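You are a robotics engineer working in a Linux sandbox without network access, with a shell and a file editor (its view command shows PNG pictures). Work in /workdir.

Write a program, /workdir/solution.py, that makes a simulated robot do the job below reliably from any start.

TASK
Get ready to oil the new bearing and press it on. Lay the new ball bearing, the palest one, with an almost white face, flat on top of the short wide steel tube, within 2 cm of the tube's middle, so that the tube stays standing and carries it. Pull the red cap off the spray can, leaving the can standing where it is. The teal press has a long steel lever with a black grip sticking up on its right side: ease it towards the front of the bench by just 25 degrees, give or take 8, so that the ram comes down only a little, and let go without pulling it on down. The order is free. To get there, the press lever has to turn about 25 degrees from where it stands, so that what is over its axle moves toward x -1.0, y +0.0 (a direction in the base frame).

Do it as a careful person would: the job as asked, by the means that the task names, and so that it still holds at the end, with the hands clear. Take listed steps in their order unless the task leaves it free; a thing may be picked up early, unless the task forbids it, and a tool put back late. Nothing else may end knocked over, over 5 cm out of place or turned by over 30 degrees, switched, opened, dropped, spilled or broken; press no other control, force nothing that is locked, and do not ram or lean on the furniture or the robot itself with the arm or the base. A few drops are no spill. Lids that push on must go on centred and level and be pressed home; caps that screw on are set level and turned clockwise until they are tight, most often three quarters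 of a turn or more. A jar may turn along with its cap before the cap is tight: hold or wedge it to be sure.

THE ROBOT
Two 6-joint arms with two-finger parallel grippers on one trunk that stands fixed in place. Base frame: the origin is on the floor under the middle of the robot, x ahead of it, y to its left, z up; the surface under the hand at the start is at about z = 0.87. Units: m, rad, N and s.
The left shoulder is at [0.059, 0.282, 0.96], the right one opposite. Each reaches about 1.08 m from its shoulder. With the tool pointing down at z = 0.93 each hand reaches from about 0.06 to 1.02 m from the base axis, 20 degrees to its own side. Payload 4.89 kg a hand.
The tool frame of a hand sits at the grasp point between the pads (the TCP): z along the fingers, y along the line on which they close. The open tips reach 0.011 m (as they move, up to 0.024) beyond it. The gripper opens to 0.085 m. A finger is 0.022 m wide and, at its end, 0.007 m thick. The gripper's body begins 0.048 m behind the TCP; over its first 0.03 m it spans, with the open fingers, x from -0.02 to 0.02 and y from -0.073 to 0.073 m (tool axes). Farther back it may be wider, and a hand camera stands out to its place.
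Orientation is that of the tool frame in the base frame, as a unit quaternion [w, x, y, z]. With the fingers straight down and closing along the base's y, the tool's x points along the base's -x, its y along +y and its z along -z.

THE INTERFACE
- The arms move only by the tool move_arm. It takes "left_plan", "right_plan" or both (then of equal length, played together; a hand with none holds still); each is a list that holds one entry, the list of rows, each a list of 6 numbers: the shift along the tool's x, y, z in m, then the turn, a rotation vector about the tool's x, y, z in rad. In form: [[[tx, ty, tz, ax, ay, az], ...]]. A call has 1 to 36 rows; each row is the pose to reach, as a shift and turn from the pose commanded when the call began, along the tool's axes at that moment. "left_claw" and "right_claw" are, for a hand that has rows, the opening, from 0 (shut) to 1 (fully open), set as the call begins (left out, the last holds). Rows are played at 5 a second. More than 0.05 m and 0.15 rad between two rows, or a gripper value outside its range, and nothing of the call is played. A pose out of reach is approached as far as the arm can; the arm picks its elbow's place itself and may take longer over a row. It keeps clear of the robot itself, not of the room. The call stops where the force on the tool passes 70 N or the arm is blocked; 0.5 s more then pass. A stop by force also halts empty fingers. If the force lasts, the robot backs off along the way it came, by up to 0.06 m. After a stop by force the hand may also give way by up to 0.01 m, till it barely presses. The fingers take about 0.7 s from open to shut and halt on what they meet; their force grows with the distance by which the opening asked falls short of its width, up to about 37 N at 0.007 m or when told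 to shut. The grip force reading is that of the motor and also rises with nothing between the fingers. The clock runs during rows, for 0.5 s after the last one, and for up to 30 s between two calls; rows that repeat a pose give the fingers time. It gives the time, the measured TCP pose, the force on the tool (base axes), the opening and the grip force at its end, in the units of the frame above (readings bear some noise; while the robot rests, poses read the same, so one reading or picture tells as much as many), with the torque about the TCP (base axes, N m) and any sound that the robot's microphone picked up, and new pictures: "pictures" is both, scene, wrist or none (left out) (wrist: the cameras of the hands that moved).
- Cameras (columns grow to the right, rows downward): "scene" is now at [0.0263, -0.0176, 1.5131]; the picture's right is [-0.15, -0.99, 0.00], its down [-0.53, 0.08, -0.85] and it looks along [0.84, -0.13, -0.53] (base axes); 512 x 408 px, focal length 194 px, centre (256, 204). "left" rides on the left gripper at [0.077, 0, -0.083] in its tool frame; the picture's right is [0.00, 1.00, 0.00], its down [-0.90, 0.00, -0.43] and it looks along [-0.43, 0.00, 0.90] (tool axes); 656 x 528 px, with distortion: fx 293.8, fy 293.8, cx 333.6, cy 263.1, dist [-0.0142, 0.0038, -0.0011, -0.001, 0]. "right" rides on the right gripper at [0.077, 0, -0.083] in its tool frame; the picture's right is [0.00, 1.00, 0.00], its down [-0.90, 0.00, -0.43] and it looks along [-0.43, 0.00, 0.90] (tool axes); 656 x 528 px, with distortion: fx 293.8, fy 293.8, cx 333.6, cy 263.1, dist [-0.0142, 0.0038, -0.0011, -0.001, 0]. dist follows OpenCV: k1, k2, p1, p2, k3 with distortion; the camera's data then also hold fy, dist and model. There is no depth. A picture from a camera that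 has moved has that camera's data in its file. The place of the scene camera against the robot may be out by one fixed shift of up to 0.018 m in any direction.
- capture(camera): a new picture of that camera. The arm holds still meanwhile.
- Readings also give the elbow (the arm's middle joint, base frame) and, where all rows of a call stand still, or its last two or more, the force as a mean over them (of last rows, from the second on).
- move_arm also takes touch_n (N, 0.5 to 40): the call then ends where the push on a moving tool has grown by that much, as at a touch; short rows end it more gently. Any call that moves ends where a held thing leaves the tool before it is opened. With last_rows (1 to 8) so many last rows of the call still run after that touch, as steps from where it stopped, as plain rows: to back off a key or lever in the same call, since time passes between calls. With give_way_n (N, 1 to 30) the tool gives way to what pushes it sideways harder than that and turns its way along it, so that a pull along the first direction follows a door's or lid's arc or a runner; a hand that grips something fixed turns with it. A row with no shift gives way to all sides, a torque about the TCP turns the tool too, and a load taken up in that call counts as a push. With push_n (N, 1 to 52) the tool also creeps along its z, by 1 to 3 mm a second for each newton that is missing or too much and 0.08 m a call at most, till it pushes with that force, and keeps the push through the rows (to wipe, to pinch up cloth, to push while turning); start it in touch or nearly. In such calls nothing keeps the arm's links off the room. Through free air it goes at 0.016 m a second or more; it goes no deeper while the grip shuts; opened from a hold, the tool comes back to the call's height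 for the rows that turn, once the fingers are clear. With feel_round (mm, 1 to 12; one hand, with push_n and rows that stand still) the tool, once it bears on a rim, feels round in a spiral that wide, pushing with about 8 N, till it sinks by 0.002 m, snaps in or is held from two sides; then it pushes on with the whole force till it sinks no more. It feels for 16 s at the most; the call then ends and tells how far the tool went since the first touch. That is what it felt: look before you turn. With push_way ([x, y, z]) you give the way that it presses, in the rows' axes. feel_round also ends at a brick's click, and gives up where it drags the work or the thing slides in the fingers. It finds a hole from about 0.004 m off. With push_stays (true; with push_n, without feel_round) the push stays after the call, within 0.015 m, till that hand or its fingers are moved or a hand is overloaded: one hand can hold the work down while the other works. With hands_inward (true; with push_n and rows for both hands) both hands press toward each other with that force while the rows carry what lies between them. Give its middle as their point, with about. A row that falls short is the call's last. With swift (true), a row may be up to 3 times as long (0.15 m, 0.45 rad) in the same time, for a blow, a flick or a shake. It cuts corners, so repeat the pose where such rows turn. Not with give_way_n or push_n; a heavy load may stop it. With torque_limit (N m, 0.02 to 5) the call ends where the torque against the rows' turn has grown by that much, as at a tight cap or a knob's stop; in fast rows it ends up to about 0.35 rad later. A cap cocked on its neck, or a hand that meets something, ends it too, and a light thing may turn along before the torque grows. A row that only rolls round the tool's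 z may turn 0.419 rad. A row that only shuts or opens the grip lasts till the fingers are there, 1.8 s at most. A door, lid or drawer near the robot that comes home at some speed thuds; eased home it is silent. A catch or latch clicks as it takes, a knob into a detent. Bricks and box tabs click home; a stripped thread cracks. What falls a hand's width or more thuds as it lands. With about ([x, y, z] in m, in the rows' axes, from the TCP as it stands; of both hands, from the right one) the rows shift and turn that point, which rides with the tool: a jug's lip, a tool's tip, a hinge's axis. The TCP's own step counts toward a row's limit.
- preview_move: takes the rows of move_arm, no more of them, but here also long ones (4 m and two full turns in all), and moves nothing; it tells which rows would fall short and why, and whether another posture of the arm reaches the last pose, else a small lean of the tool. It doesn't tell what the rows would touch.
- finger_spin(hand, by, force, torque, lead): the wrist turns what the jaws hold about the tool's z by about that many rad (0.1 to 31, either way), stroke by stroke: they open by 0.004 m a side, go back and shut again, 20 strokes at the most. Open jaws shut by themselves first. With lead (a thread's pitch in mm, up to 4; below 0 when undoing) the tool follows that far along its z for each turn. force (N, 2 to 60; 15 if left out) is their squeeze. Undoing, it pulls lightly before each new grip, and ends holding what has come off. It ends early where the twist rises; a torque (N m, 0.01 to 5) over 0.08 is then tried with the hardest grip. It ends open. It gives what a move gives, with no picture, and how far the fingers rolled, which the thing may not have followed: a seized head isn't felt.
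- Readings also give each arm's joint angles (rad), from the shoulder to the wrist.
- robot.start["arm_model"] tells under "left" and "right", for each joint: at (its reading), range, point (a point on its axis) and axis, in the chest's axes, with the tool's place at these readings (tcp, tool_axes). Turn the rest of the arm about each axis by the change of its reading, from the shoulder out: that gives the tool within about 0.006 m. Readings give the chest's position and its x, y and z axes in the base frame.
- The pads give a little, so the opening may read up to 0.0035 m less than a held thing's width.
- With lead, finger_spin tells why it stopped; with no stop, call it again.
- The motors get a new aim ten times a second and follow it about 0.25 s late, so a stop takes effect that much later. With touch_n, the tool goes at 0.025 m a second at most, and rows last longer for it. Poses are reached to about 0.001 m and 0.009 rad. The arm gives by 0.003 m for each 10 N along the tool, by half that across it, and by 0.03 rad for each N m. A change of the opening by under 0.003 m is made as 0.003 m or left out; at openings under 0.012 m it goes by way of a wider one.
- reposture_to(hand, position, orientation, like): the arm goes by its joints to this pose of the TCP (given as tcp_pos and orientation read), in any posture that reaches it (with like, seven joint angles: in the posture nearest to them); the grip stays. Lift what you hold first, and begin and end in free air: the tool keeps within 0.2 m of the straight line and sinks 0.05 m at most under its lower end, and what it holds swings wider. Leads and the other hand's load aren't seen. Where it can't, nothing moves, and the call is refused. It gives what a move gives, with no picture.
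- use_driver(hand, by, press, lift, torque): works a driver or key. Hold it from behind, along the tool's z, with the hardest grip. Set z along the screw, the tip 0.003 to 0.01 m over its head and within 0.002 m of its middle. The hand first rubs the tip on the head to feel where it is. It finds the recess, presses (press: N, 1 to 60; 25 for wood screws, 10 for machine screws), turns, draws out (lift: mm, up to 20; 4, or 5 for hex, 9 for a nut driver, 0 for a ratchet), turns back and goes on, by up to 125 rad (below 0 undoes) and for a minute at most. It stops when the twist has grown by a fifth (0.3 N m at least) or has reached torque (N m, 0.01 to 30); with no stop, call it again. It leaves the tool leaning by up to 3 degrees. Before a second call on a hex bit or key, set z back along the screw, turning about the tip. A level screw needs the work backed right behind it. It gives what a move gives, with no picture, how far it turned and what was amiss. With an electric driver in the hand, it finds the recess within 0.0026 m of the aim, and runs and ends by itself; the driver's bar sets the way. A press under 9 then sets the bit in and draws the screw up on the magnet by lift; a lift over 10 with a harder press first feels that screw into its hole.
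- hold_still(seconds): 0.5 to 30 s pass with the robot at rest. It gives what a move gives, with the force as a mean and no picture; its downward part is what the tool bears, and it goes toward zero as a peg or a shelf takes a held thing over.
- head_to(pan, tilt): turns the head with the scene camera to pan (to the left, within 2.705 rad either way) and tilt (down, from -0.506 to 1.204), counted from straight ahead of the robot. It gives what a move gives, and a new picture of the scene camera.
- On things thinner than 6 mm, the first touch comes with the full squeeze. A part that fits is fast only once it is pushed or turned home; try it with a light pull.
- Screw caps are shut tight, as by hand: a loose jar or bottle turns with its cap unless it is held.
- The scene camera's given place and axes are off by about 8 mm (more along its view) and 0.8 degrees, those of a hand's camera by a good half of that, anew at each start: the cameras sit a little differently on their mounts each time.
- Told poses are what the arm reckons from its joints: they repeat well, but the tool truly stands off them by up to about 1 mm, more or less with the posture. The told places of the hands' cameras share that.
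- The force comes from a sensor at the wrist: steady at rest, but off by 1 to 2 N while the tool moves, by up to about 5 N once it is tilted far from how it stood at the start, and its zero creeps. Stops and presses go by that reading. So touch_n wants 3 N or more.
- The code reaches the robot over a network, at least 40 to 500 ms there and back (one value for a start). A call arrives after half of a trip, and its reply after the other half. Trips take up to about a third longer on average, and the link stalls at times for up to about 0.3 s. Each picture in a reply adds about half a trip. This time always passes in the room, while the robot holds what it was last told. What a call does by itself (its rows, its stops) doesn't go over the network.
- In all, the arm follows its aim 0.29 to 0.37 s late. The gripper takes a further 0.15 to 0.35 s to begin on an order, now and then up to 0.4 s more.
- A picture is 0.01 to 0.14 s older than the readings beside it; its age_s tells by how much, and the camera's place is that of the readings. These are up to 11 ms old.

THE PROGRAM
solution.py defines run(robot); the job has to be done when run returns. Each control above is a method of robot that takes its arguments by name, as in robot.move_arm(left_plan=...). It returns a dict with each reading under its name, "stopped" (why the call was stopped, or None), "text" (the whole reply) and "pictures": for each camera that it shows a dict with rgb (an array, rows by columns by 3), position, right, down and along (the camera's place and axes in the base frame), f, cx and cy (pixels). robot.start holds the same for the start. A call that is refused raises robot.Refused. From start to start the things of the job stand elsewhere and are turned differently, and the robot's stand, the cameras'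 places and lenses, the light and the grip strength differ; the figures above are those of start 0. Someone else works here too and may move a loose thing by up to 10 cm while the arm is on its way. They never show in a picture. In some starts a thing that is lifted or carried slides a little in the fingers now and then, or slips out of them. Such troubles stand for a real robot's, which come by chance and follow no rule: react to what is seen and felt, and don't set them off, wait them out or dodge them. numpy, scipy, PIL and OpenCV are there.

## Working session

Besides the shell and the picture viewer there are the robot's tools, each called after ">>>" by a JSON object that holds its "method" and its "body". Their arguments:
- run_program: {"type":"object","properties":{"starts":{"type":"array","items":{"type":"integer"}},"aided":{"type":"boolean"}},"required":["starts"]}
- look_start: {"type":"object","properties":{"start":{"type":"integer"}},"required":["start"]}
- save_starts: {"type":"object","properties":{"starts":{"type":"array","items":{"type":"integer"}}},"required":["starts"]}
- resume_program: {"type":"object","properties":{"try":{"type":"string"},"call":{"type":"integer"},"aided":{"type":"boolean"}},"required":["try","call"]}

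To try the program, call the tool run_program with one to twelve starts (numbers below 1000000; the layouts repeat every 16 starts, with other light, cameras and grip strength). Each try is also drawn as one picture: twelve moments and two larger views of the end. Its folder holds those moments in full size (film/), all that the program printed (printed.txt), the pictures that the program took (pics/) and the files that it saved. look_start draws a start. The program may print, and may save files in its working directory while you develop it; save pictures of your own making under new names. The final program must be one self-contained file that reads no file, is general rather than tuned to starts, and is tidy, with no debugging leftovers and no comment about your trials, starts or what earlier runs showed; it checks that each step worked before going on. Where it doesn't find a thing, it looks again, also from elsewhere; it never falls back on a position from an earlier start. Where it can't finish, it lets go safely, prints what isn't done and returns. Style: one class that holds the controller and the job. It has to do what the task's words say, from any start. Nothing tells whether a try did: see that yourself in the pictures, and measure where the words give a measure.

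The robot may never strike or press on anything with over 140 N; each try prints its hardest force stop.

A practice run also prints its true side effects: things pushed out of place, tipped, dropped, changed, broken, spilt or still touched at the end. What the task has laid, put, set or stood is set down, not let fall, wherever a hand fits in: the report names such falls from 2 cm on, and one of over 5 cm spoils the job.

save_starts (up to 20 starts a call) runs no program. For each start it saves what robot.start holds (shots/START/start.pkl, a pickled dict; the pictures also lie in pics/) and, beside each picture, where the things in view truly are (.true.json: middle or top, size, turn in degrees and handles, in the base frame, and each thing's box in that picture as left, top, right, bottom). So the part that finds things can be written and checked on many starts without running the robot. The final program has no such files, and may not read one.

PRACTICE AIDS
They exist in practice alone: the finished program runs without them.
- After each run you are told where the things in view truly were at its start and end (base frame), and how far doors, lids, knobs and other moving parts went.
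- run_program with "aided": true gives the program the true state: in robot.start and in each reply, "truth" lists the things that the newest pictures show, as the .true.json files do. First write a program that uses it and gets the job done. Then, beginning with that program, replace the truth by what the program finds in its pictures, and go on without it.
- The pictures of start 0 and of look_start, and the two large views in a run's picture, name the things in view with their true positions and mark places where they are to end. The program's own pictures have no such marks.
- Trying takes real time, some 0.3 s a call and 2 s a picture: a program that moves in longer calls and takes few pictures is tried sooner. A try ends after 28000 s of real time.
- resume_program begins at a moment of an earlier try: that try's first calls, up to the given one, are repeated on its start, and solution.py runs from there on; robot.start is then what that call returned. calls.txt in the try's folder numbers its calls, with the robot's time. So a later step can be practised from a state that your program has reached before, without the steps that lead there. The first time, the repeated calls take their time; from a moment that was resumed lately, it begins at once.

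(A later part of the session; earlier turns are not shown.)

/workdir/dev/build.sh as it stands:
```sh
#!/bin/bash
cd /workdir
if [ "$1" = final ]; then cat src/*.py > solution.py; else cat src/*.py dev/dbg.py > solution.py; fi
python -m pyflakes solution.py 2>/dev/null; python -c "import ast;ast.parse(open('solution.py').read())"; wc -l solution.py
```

```bash
cd /workdir && sed -n 520,1033p solution.py
```

```text
                shown[level] += seen
        height = cv2.GaussianBlur((np.maximum(teal - 1, 0) / np.maximum(shown - 1, 1)).sum(0), (0, 0), 1.5) * 0.02
        if height.max() < 0.06:
            return None
        return floor[np.unravel_index(height.argmax(), height.shape)]

    def dark_bars(self, view, distance):
        """The outlines of dark bars that would be as thick and long as the grip at about that distance."""
        width = 2 * GRIP_RADIUS * view.f / distance

        def shaped(image, operation, size):
            disc = cv2.getStructuringElement(cv2.MORPH_ELLIPSE, (int(size) | 1,) * 2)
            return cv2.morphologyEx(image, operation, disc)
        grey = cv2.GaussianBlur(view.rgb.mean(2), (0, 0), 0.7)
        dark = np.uint8(grey < 0.7 * shaped(grey, cv2.MORPH_CLOSE, 2.2 * width)) & view.free
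        dark = shaped(shaped(dark, cv2.MORPH_CLOSE, 0.3 * width), cv2.MORPH_OPEN, 0.62 * width)
        bars = []
        for outline in cv2.findContours(dark, cv2.RETR_EXTERNAL, cv2.CHAIN_APPROX_NONE)[0]:
            thick, long = sorted(cv2.minAreaRect(outline)[1])
            if 0.6 * width < thick < 1.7 * width and 2.3 * thick < long < 5.5 * thick:
                bars.append(np.float64(outline[:, 0]))
        return bars

    def grip_in(self, views, guess):
        """The middle of the lever's grip and how far it leans back from upright (rad), or None."""
        sightings = []
        for view in views:
            bars = [self.rays(view, bar) for bar in self.dark_bars(view, np.linalg.norm(guess - view.at))]
            sightings.append([(view.at, rays) for rays in bars])
        best = None
        for pair in ((a, b) for n, some in enumerate(sightings) for a in some for more in sightings[:n] for b in more):
            middle, miss = self.meet([at for at, _ in pair], [rays.mean(0) for _, rays in pair])
            if miss > 0.01 or np.linalg.norm(middle - guess) > 0.25:
                continue

            def off_outline(fit):
                axis = np.array([np.sin(fit[3]), 0, np.cos(fit[3])])
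                gaps = []
                for at, rays in pair:
                    normal = np.cross(rays, axis)
                    sine = np.linalg.norm(normal, axis=1)
                    beside = normal @ (at - fit[:3]) / sine
                    along = (np.cross(fit[:3] - at, rays) * normal).sum(1) / sine ** 2
                    gaps.append(np.maximum(np.abs(beside) - fit[4], np.abs(along) - fit[5]))
                return np.concatenate(gaps)
            size = np.array([GRIP_RADIUS, GRIP_LENGTH / 2])
            fit = least_squares(off_outline, [*middle, 0.1, *size], loss="soft_l1", f_scale=0.0005).x
            wrong = np.abs(fit[4:] / size - 1).sum() + np.abs(off_outline(fit)).mean() / 0.003
            if wrong < 0.7 and (best is None or wrong < best[0]):
                best = wrong, fit[:3], fit[3]
        return best and best[1:]

    # ------------------------------------------------------------------ finding room on the bench

    def chart(self, views, centre, half, leave_out=None):
        """A grid on the bench with masks of its bare wood, its flat cloth, both, and where nothing tall stands.

        A bearing at leave_out counts as gone.
        """
        points = self.grid(centre, half, self.bench + CLOTH, 0.0015)
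        pairs, likeness = np.zeros((2, *points.shape[:2]))
        shown, woods, grains = [], [], []
        for view in views:
            colour, seen = self.sample(view, points)
            seen &= ~self.behind_can(view, points)
            shade = np.log(cv2.GaussianBlur(colour, (0, 0), 1.5) + 5)
            warm, yellow = shade[..., 0] - shade[..., 1], shade[..., 1] - shade[..., 2]
            wood = seen & (warm > 0.1) & (warm < 0.7) & (warm + yellow > 0.4)
            if wood.mean() > 0.02:
                warm, yellow = warm - np.median(warm[wood]), yellow - np.median(yellow[wood])
                wood = seen & (np.abs(warm) < 0.1) & (np.abs(yellow) < 0.18)
            grey = np.log(colour.mean(2) + 20)
            grain = cv2.GaussianBlur(grey, (0, 0), 0.8) - cv2.GaussianBlur(grey, (0, 0), 2.5)
            grain *= seen / (np.sqrt(cv2.GaussianBlur(grain * grain, (0, 0), 1.5)) + 0.002)
            for other in grains:
                likeness += grain * other
                pairs += grain * other != 0
            shown.append(seen)
            woods.append(wood)
            grains.append(grain)
        wood = np.equal(woods, shown).all(0) & np.any(shown, 0)
        flat = cv2.GaussianBlur(likeness, (0, 0), 3) > 0.35 * cv2.GaussianBlur(pairs, (0, 0), 3) + 0.01
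        if leave_out is not None:
            flat |= np.linalg.norm((points - leave_out)[..., :2], axis=2) < BEARING_RADIUS + 0.01
        tall = self.overhung(points, views, np.array(woods) | (np.array(shown) & flat))
        return SimpleNamespace(points=points, wood=wood, cloth=flat & ~wood, bare=wood | flat, low=~tall)

    @staticmethod
    def overhung(points, views, bare):
        """The cells of a grid over which, at some height, no view looks through to a bare part of the bench."""
        step = points[1, 0, 0] - points[0, 0, 0]
        cells = np.zeros(points.shape[:2], bool)
        for height in np.arange(0.022, 0.08, 0.004):
            open_air = np.zeros_like(cells)
            for view, mask in zip(views, bare):
                x, y, z = view.at - points[0, 0]
                spread = z / (z - height)
                onto_bench = np.c_[spread * np.eye(2), (1 - spread) * np.array([y, x]) / step]
                open_air |= cv2.warpAffine(np.uint8(mask), onto_bench, mask.shape, flags=cv2.WARP_INVERSE_MAP) > 0
            cells |= ~open_air
        return cells

    def behind_can(self, view, points):
        """Which points of a level grid the can hides in a view."""
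        hidden = np.zeros(points.shape[:2], bool)
        if self.can is not None:
            for share in np.linspace(0, (self.can[2] - points[0, 0, 2]) / (view.at[2] - points[0, 0, 2]), 10):
                crossing = points + share * (view.at - points)
                hidden |= np.linalg.norm(crossing[..., :2] - self.can[:2], axis=2) < CAN_RADIUS + 0.005
        return hidden

    @staticmethod
    def room(chart, bare):
        """A function that tells how far places (x, y) are from whatever is not bare in a chart."""
        points = chart.points
        step = points[1, 0, 0] - points[0, 0, 0]
        things = cv2.morphologyEx(np.uint8(~bare), cv2.MORPH_OPEN, np.ones((4, 4), np.uint8))
        things[[0, -1]] = things[:, [0, -1]] = 1
        outside, inside = (cv2.distanceTransform(mask, cv2.DIST_L2, 5) for mask in (1 - things, things))
        distance = step * (outside - inside)

        def at(places):
            cells = np.clip(np.rint((places[..., :2] - points[0, 0, :2]) / step).astype(int), 0, len(points) - 1)
            return distance[cells[..., 0], cells[..., 1]]
        return at

    # ------------------------------------------------------------------ the job

    def run(self):
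        steps = (("pulling the cap off the can", self.cap_is_off, self.pull_cap),
                 ("easing the press lever", self.lever_is_eased, self.ease_lever),
                 ("laying the bearing on the tube", self.bearing_is_laid, self.lay_bearing))
        ready = any(self.guarded(self.set_up_cameras) for _ in range(2))
        undone = [name for name, check, act in steps if not (ready and self.carry_out(check, act))]
        print("Not done: " + "; ".join(undone) if undone else "All three steps are done.")

    def carry_out(self, check, act):
        """Looks whether a step is done and works on it until it is, or the attempts are used up."""
        for attempt in range(ATTEMPTS + 1):
            if self.guarded(lambda: check() or (attempt < ATTEMPTS and act())):
                return True
        return False

    def guarded(self, work):
        """Runs a piece of work and gives its result. Whatever came of it, each hand gets two tries to park."""
        result = None
        parking = [partial(self.withdraw, hand) for hand in ("right", "right", "left", "left")]
        for part in (work, *parking):
            try:
                result = part() or result
            except (RuntimeError, self.robot.Refused) as trouble:
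                print(f"At {self.reading['time']:.0f} s: {trouble}.")
        return result

    def set_up_cameras(self):
        """Looks at the cloth from several sides with both hands to learn how their cameras sit."""
        sway = 0.03 * (len(self.views["left"]) > 1)
        for slant in SLANTS:
            self.move({hand: [self.aimed(np.r_[AREA[hand], self.bench], *slant, distance + sway)]
                       for hand, distance in zip(HANDS, (0.36, 0.42))})
            for hand in HANDS:
                self.views[hand].append(self.look(hand))
        heights = [self.calibrate(self.views[hand], np.add(AREA[hand], (0.04, 0))) for hand in HANDS]
        self.bench = np.mean(heights) - CLOTH
        return True

    def posts(self):
        """The things of the job that stand on the bench, as upright posts (x, y, top, radius)."""
        posts = []
        if self.can is not None and self.cap_pulled:
            posts += [(*self.can[:2], self.can[2] - CAP_HEIGHT + 0.008, CAN_RADIUS),
                      (*self.can[:2], self.can[2] - CAN_HEIGHT + NOZZLE_HEIGHT, 0.016)]
        elif self.can is not None:
            posts.append((*self.can, CAN_RADIUS))
        if self.loose_cap is not None:
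            posts.append((*self.loose_cap, CAN_RADIUS))
        return posts

    def tube_posts(self):
        return [] if self.tube is None else [(*self.tube, TUBE_RADIUS)]

    def tube_in(self, views, centre):
        """Whether some views show the bare top of the wide tube; notes where it is."""
        tubes = self.rings(views, centre, 0.35, self.bench + TUBE_HEIGHT + CLOTH / 2, TUBE)
        if tubes:
            self.tube = tubes[0].top
        return bool(tubes)

    # ------------------------------------------------------------------ the cap

    def cap_is_off(self):
        """Looks for the can: False if it wears its cap, True if its top is bare."""
        for views, centre in self.search("right", FRONT, self.bench + CAN_HEIGHT):
            self.tube_in(views, centre)
            caps = self.rings(views, centre, 0.3, self.bench + CAN_HEIGHT + CLOTH / 2, CAP)
            if caps:
                self.can, self.cap_pulled, self.loose_cap = caps[0].top, False, None
                return False
            if self.cap_pulled and self.redness(views, self.can - 0.015 * UP) < 0.5:
                caps = self.rings(views, centre, 0.35, self.bench + CAP_HEIGHT + CLOTH / 2, CAP)
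                if caps:
                    self.loose_cap = caps[0].top
                return True
        raise RuntimeError("the spray can is not to be seen")

    def pull_cap(self):
        """The left hand holds the can from the side while the right pulls the cap off and stands it aside."""
        chart = self.chart(self.views["right"], self.can, 0.33)
        yaw = self.hold_can() + 180
        on_cap = np.r_[self.can - 0.018 * UP, yaw, 0]
        way = self.way_for_cap(on_cap, chart)
        self.go("right", self.shifted(on_cap, 0.05 * UP))
        if self.go("right", on_cap, touch_n=5):
            raise RuntimeError("the fingers met something on their way round the cap")
        self.grasp("right", 2 * CAN_RADIUS, "cap")
        at_rest = self.force("left")
        self.go("right", self.shifted(on_cap, 0.018 * UP), step=0.002)
        if self.force("left")[2] - at_rest[2] > 7:
            self.go("right", on_cap, step=0.003, touch_n=25)
            raise RuntimeError("the cap has not come loose")
        if abs(self.gap("right") - 2 * CAN_RADIUS) > 0.008:
            raise RuntimeError("the fingers slid off the cap")
        self.carrying["right"] = self.cap_pulled = True
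        try:
            self.go("right", *way, step=0.02)
            self.set_down("right")
            self.loose_cap = self.place("right")[:3] + 0.018 * UP
        finally:
            self.feel("left", self.shifted(self.place("left"), -0.015 * UP), 3)

    def hold_can(self):
        """Takes the can with the left hand, watching it with the right camera on the way. Gives the hand's yaw."""
        def approach(yaw):
            back = -self.axes((yaw, 90))[:, 2]
            waist = self.can - (CAP_HEIGHT + 0.038) * UP
            return [np.r_[waist + distance * back + height * UP, yaw, 65]
                    for distance, height in ((0.18, 0.16), (0.12, 0.03), (0.07, 0), (0.005, 0))]

        def cost(yaw):
            room = self.clearance(self.path(approach(yaw), 0.02), self.tube_posts(), FULL_GAP)
            return abs(yaw + 110) / 10000 - min(room, 0.03)
        yaw = min(range(-135, -84, 5), key=cost)
        self.go("right", np.r_[self.can + 0.1 * UP, yaw + 180, 0])
        for stage in range(4):
            self.follow_can(0.03 if stage < 2 else 0.01)
            if self.go("left", approach(yaw)[stage], **({"touch_n": 5} if stage == 3 else {})):
                raise RuntimeError("the fingers met something on their way round the can")
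        self.grasp("left", 2 * CAN_RADIUS, "can")
        self.follow_can(0.01)
        return yaw

    def follow_can(self, reach):
        """Notes where the right camera now sees the can; it has to be within reach of where it was."""
        score, top = self.ring_near(self.look("right"), self.can, CAP, reach + 0.003)
        if score < CAP.least - 0.1 or np.linalg.norm(top - self.can) > reach:
            raise RuntimeError("the can is no longer where it was")
        self.can = top

    def way_for_cap(self, on_cap, chart):
        """Spots that take the cap up off the can and down to just over a free, level place."""
        places = chart.points[::10, ::10].reshape(-1, 3)[:, :2]
        on_wood, on_cloth, free = (self.room(chart, mask)(places) for mask in (chart.wood, chart.cloth, chart.bare))
        away = np.linalg.norm(places - self.can[:2], axis=1)
        cost = away + 6 * np.maximum(0.085 - free, 0) + 6 * np.maximum(0.045 - np.maximum(on_wood, on_cloth), 0)
        if self.tube is not None:
            cost += 4 * np.maximum(0.15 - np.linalg.norm(places - self.tube[:2], axis=1), 0)
        centres, radii = self.balls(self.place("left"), self.gap("left"))
        posts = self.tube_posts() + [(x, y, z + r, r + 0.02) for (x, y, z), r in zip(centres, radii)]
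        posts.append((*self.can[:2], self.can[2] - CAN_HEIGHT + NOZZLE_HEIGHT, CAN_RADIUS))
        lifted = self.shifted(on_cap, 0.055 * UP)
        for number in np.argsort(np.where(away > 0.13, cost, np.inf))[:400]:
            aside = self.shifted(lifted, np.r_[places[number] - lifted[:2], 0] * 0.125 / away[number])
            over = np.r_[places[number], self.bench + CAP_HEIGHT + 0.01, on_cap[3:]]
            descent = self.path([aside, over, self.shifted(over, -0.028 * UP)], 0.02)
            if self.clearance(descent, posts, FULL_GAP, CAN_RADIUS + 0.01) > 0.015:
                return lifted, aside, over
        raise RuntimeError("there is no free place for the cap")

    # ------------------------------------------------------------------ the lever

    def find_press(self):
        """Where the press stands. The hand looks from the left, which keeps its shoulder clear of the bench."""
        views = []
        for yaw in (-8, -35, 20):
            views += self.look_from("right", [(0.52, y, self.bench + 0.43, yaw, 55) for y in (-0.42, -0.14)])
            column = self.teal_column(views)
            if column is not None:
                return column
        raise RuntimeError("the press is not to be seen")

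    def lever_lean(self):
        """How far the lever leans back from upright (rad)."""
        return np.arctan2(*(self.grip - self.axle)[[0, 2]])

    def lever_is_eased(self):
        """Looks for the lever's grip; the first sight of it sets the goal. True if it stands at that goal."""
        guess = self.find_press() + (self.bench + GRIP_HEIGHT) * UP if self.grip is None else self.grip
        views = []
        for yaws, distance in (((0, -24), 0.33), ((-36, -12), 0.38), ((6, -18), 0.27)):
            views += self.look_from("right", [self.aimed(guess, yaw, 72, distance) for yaw in yaws])
            found = self.grip_in(views, guess)
            if found:
                break
        else:
            raise RuntimeError("the lever's grip is not to be seen")
        self.grip, lean = found
        if self.axle is None:
            self.axle = self.grip - LEVER_LENGTH * np.array([np.sin(lean), 0, np.cos(lean)])
            self.lever_goal = lean - LEVER_TURN
        return abs(self.lever_lean() - self.lever_goal) < np.radians(4)

    def ease_lever(self):
        """Takes the grip from the front and leads it along its arc."""
        at_grip = np.r_[self.grip, 0, 90]
        self.go("right", self.shifted(at_grip, (-0.16, 0, 0)), right_claw=0.7)
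        self.go("right", self.shifted(at_grip, (-0.05, 0, 0)))
        if self.go("right", at_grip, touch_n=8):
            raise RuntimeError("the fingers met something on their way round the lever's grip")
        self.grasp("right", 2 * GRIP_RADIUS, "lever's grip")
        leans = np.linspace(self.lever_lean(), self.lever_goal, 6)[1:]
        arc = [self.axle + LEVER_LENGTH * np.array([np.sin(lean), 0, np.cos(lean)]) for lean in leans]
        self.go("right", *[np.r_[point, 0, 90] for point in arc], step=0.006)
        self.grip = arc[-1]
        self.fingers("right", 0.065)

    # ------------------------------------------------------------------ the bearing

    def bearing_is_laid(self):
        """Looks for the tube: True if it carries a bearing, False if it is bare."""
        for views, centre in self.search("left", FRONT if self.tube is None else self.tube, self.bench + TUBE_HEIGHT):
            if self.tube is not None:
                for bearing in self.rings(views, self.tube, 0.06, self.tube[2] + BEARING_HEIGHT, BEARING):
                    if np.linalg.norm(bearing.top - BEARING_HEIGHT * UP - self.tube) < TUBE_RADIUS + 0.004:
                        return True
            if self.tube_in(views, centre):
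                return False
        raise RuntimeError("the wide tube is not to be seen")

    def find_new_bearing(self):
        """The top of the palest bearing on the bench. Looks from other places while the choice is not clear."""
        for tries, (views, centre) in enumerate(self.search("left", self.bearing_lead, self.bench)):
            rings = self.rings(views, centre, 0.25, self.bench + BEARING_HEIGHT + CLOTH / 2, BEARING)
            tops = [ring.top for ring in rings
                    if all(np.linalg.norm(ring.top - old) > 0.02 for old in self.old_bearings)]
            shades = [self.paleness(views, top) for top in tops]
            leads = [min((np.nansum(shade - other) for other in shades if other is not shade),
                         default=len(self.old_bearings)) for shade in shades]
            if tops and (max(leads) > 0.3 or tries > 1):
                self.bearing_lead = tops.pop(int(np.argmax(leads)))
                self.old_bearings += tops
                return self.bearing_lead
        raise RuntimeError("the new bearing is not to be seen")

    def tip_bearing_flat(self):
        """Looks whether a bearing that slipped stands on its rim, and if so tips it over where there is room."""
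        before = self.before_pick
        views = self.look_from("left", [view.spot for view in before.views])
        found = self.standing_bearing(before, views)
        if found is None:
            return
        middle, heading = found
        self.bearing_lead = middle
        if self.rings(views, middle, 0.04, self.bench + BEARING_HEIGHT + CLOTH / 2, BEARING):
            return
        room, posts = self.room(before.chart, before.chart.bare), self.posts() + self.tube_posts()
        options = []
        for push in np.outer((1, -1), self.axes((heading, 0))[:, 1]):
            landing = middle + 0.025 * push
            for yaw in (yaw for yaw in YAWS if (yaw - heading) % 90 == 0):
                at_rim = np.r_[middle[:2], self.bench + 0.026 + SHUT_REACH, yaw, 0]
                stroke = np.array([self.shifted(at_rim, distance * push) for distance in (-0.03, 0.008)])
                free = self.clearance(stroke, posts, 0)
                comfort = 5 * min(free, 0.02) + min(room(landing), 0.05) + 0.005 * ((yaw - heading) % 180 == 0)
                if free > -0.005 and not self.overturned(stroke):
                    options.append((comfort, *stroke, landing))
        if options:
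            _, start, end, self.bearing_lead = max(options, key=lambda option: option[0])
            self.go("left", np.r_[start[:2], self.bench + OVERHEAD, start[3:]], left_claw=0.0)
            self.go("left", self.shifted(start, 0.04 * UP))
            if self.feel("left", start, 4) or self.feel("left", end, 4):
                raise RuntimeError("the fingers met something beside the standing bearing")
            self.withdraw("left")

    def pick_bearing(self, top, handy_yaw):
        """Takes the bearing by its outer ring, as low as the fingers can go."""
        chart = self.chart(self.views["left"], top, 0.15, top)
        under = np.linalg.norm(chart.points - top, axis=2) < BEARING_RADIUS + 0.008
        level = chart.wood | under if top[2] < self.bench + BEARING_HEIGHT + CLOTH / 2 else chart.bare
        floor_room, head_room = self.room(chart, level), self.room(chart, chart.low)

        def free(yaw):
            return self.clearance(np.r_[top + 0.01 * UP, yaw, 0][None], self.posts() + self.tube_posts(), PICK_GAP)

        def cost(yaw):
            to_camera, across, _ = self.axes((yaw, 0)).T
            tips = floor_room(top + np.outer((-0.034, 0.034), across)).min()
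            knuckles = head_room(top + np.outer((-0.062, 0.062), across)).min()
            sight = head_room(top + 0.035 * to_camera)
            comfort = min(tips, 0.018) + 0.3 * (min(knuckles, 0.025) + min(sight, 0.015)) + 5 * min(free(yaw), 0.02)
            awkward = self.overturned(np.r_[top, yaw, 0][None]) + abs(yaw - handy_yaw) / 30000
            return awkward + 0.01 * self.failed_yaws.count(yaw % 180) - comfort
        yaw = min(YAWS, key=cost)
        if free(yaw) < -0.01:
            raise RuntimeError("there is no room for the hand round the bearing")
        self.failed_yaws.append(yaw % 180)
        self.go("left", np.r_[top[:2], self.bench + OVERHEAD, yaw, 0], settle=0, left_claw=PICK_GAP / FULL_GAP)
        for height, reach in ((0.09, 0.02), (0.035, 0.008)):
            self.go("left", np.r_[top + height * UP, yaw, 0])
            score, top = self.circles_near(self.look("left"), top, BEARING_RADIUS, reach)
            if score < 0.7:
                raise RuntimeError("the bearing is no longer where it was")
        ground = np.r_[top + (PICK_REACH - BEARING_HEIGHT) * UP, yaw, 0]
        self.go("left", self.shifted(ground, 0.018 * UP), settle=1)
        self.feel("left", self.shifted(ground, -0.008 * UP), 4)
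        if self.place("left")[2] > ground[2] + 0.004:
            raise RuntimeError("a finger came down on something beside the bearing")
        self.go("left", np.r_[top[:2], self.place("left")[2] + 0.0035, yaw, 0], settle=1)
        self.grasp("left", 2 * BEARING_RADIUS, "bearing")
        self.carrying["left"], self.failed_yaws = True, []

    def bearing_in_hand(self, view):
        """Where the middle of the held bearing's lower face is from the TCP. Hides the bearing in the view."""
        position, axes = view.tool
        score, top = self.circles_near(view, position + HOLD_DEPTH * axes[:, 2], BEARING_RADIUS, 0.012)
        if score < 0.6:
            raise RuntimeError("the bearing does not lie level in the fingers")
        turn = np.linspace(0, 2 * np.pi, 16)
        rim = (BEARING_RADIUS + 0.002) * np.stack([np.cos(turn), np.sin(turn), 0 * turn], -1)
        self.hide(view, np.r_[top + rim - position, top + rim - BEARING_HEIGHT * UP - position] @ axes)
        return top - BEARING_HEIGHT * UP - position

    def way_to_tube(self, start, chart):
        """Spots that take the bearing from a spot to a place beside the tube from where that is seen.

        From a low start the way winds over open bench, close above it; failing that it leads over everything.
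        """
        posts, level = self.posts(), self.tube[2] + 0.055
        here = np.r_[start[:2], level, start[3:]]
        high = (self.bench + OVERHEAD - level) * UP
        nodes = chart.points[::10, ::10].reshape(-1, 3).copy()
        leeway = np.minimum(np.linalg.norm((nodes - self.tube)[:, :2], axis=1) - 0.13,
                            self.room(chart, chart.low)(nodes) - 0.035)
        nodes[:, 2] = level - np.clip(2 * leeway, 0, 0.04)
        front_edge = chart.points[chart.wood.mean(1) > 0.15][:, 0, 0].min(initial=here[0])
        hazard = (np.maximum(0.06 - self.room(chart, chart.bare)(nodes), 0)
                  + 4 * np.maximum(front_edge + 0.1 - nodes[:, 0], 0))
        tree = KDTree(nodes[:, :2])
        links, first = tree.sparse_distance_matrix(tree, 0.035, output_type="coo_matrix"), tree.query(here[:2])[1]

        def squeeze(paths):
            free = self.clearance(paths, posts, PICK_GAP, BEARING_RADIUS)
            return 30 * np.maximum(0.03 - free, 0) + 10 * self.overturned(paths)
        options = []
        for yaw in YAWS:
            turned, over = np.r_[here[:3], yaw, 0], np.r_[self.tube[:2], level, yaw, 0]
            spots = np.c_[nodes, np.tile((yaw, 0), (len(nodes), 1))]
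            tolls = 1 + 30 * hazard + 20 * squeeze(spots[:, None])
            costs, before = dijkstra(links.multiply(tolls), indices=first, return_predecessors=True)
            for offset in ((-0.05, 0, 0), (0, 0.075, 0), (0, -0.075, 0)):
                beside = self.shifted(over, self.axes(over) @ offset)
                landing = self.path([beside, over, self.shifted(over, -0.03 * UP)], 0.02)
                way = [tree.query(beside[:2])[1]]
                effort = abs(yaw - here[3]) / 1000 + 2 * squeeze(landing) + 5 * hazard[way[0]]
                options.append((effort + 3, [self.shifted(here, high), self.shifted(beside, high), beside]))
                if start[2] < level + 0.01:
                    effort += costs[way[0]] + squeeze(self.path([here, turned], 0.02))
                    while way[0] != first:
                        way.insert(0, before[way[0]])
                    rise = [here, turned] if abs(yaw - here[3]) > 5 else [spots[first]]
                    options.append((effort, [*rise, *self.evened([rise[-1], *spots[way[1:-1]], beside], 0.04)]))
        return min(options, key=lambda option: option[0])[1]

    def bring_bearing(self, chart):
        """Carries the bearing to the tube, following that if it was moved. Gives the spot to let go at."""
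        lost = False
        for _ in range(3):
            if lost:
                self.go("left", self.shifted(self.place("left"), 0.16 * UP))
                for views, centre in self.search("left", self.tube, self.tube[2]):
                    if self.tube_in(views, centre):
                        break
            self.go("left", *self.way_to_tube(self.place("left"), chart), step=0.042, settle=1)
            view = self.look("left")
            hang = self.bearing_in_hand(view)
            score, top = self.ring_near(view, self.tube, TUBE, 0.13)
            lost = score < TUBE.least
            if not lost:
                moved, self.tube = np.linalg.norm(top - self.tube), top
                if moved < 0.012:
                    return np.r_[top - hang, self.place("left")[3], 0]
        raise RuntimeError("the tube does not stay where it is")

    def lay_bearing(self):
        """Takes the new bearing to the tube and lowers it until the tube carries it."""
        tube_views = self.views["left"]
        if self.before_pick:
            self.tip_bearing_flat()
        top = self.find_new_bearing()
        views = tube_views + self.views["left"]
        chart = self.chart(views, (top + self.tube) / 2, 0.42, top)
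        self.before_pick = SimpleNamespace(views=views, chart=chart, top=top)
        self.pick_bearing(top, self.way_to_tube(np.r_[top, 20, 0], chart)[-1][3])
        try:
            resting = self.bring_bearing(chart)
            self.go("left", self.shifted(resting, 0.013 * UP), step=0.02, settle=1)
            if not self.feel("left", self.shifted(resting, -0.01 * UP), 3):
                raise RuntimeError("the bearing did not come to rest on the tube")
            self.release("left")
        finally:
            self.bearing_lead = self.place("left")[:3]


def run(robot):
    BenchJob(robot).run()
```

```bash
cd /workdir && tail -c 60 src/30_rings.py | cat -A | tail -3 && echo >> src/30_rings.py && dev/build.sh final && sed -n 500,506p solution.py && cp solution.py dev/final_v2.py && md5sum solution.py && awk 'length>120' solution.py | wc -l
```

```text
(), fits.shape)$
        return points[i, j], headings[best]$
1034 solution.py
                fit += cv2.filter2D(np.nan_to_num(change - 0.5), -1, cv2.fillConvexPoly(np.zeros((81, 81)), outline, 1))
        best, i, j = np.unravel_index((fits * (np.linalg.norm(points - guess, axis=2) < 0.012)).argmax(), fits.shape)
        return points[i, j], headings[best]

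    # ------------------------------------------------------------------ finding the press and its lever

    def teal_column(self, views):
b8b92f4f25827eb03968634d3d05a1eb  solution.py
0
```

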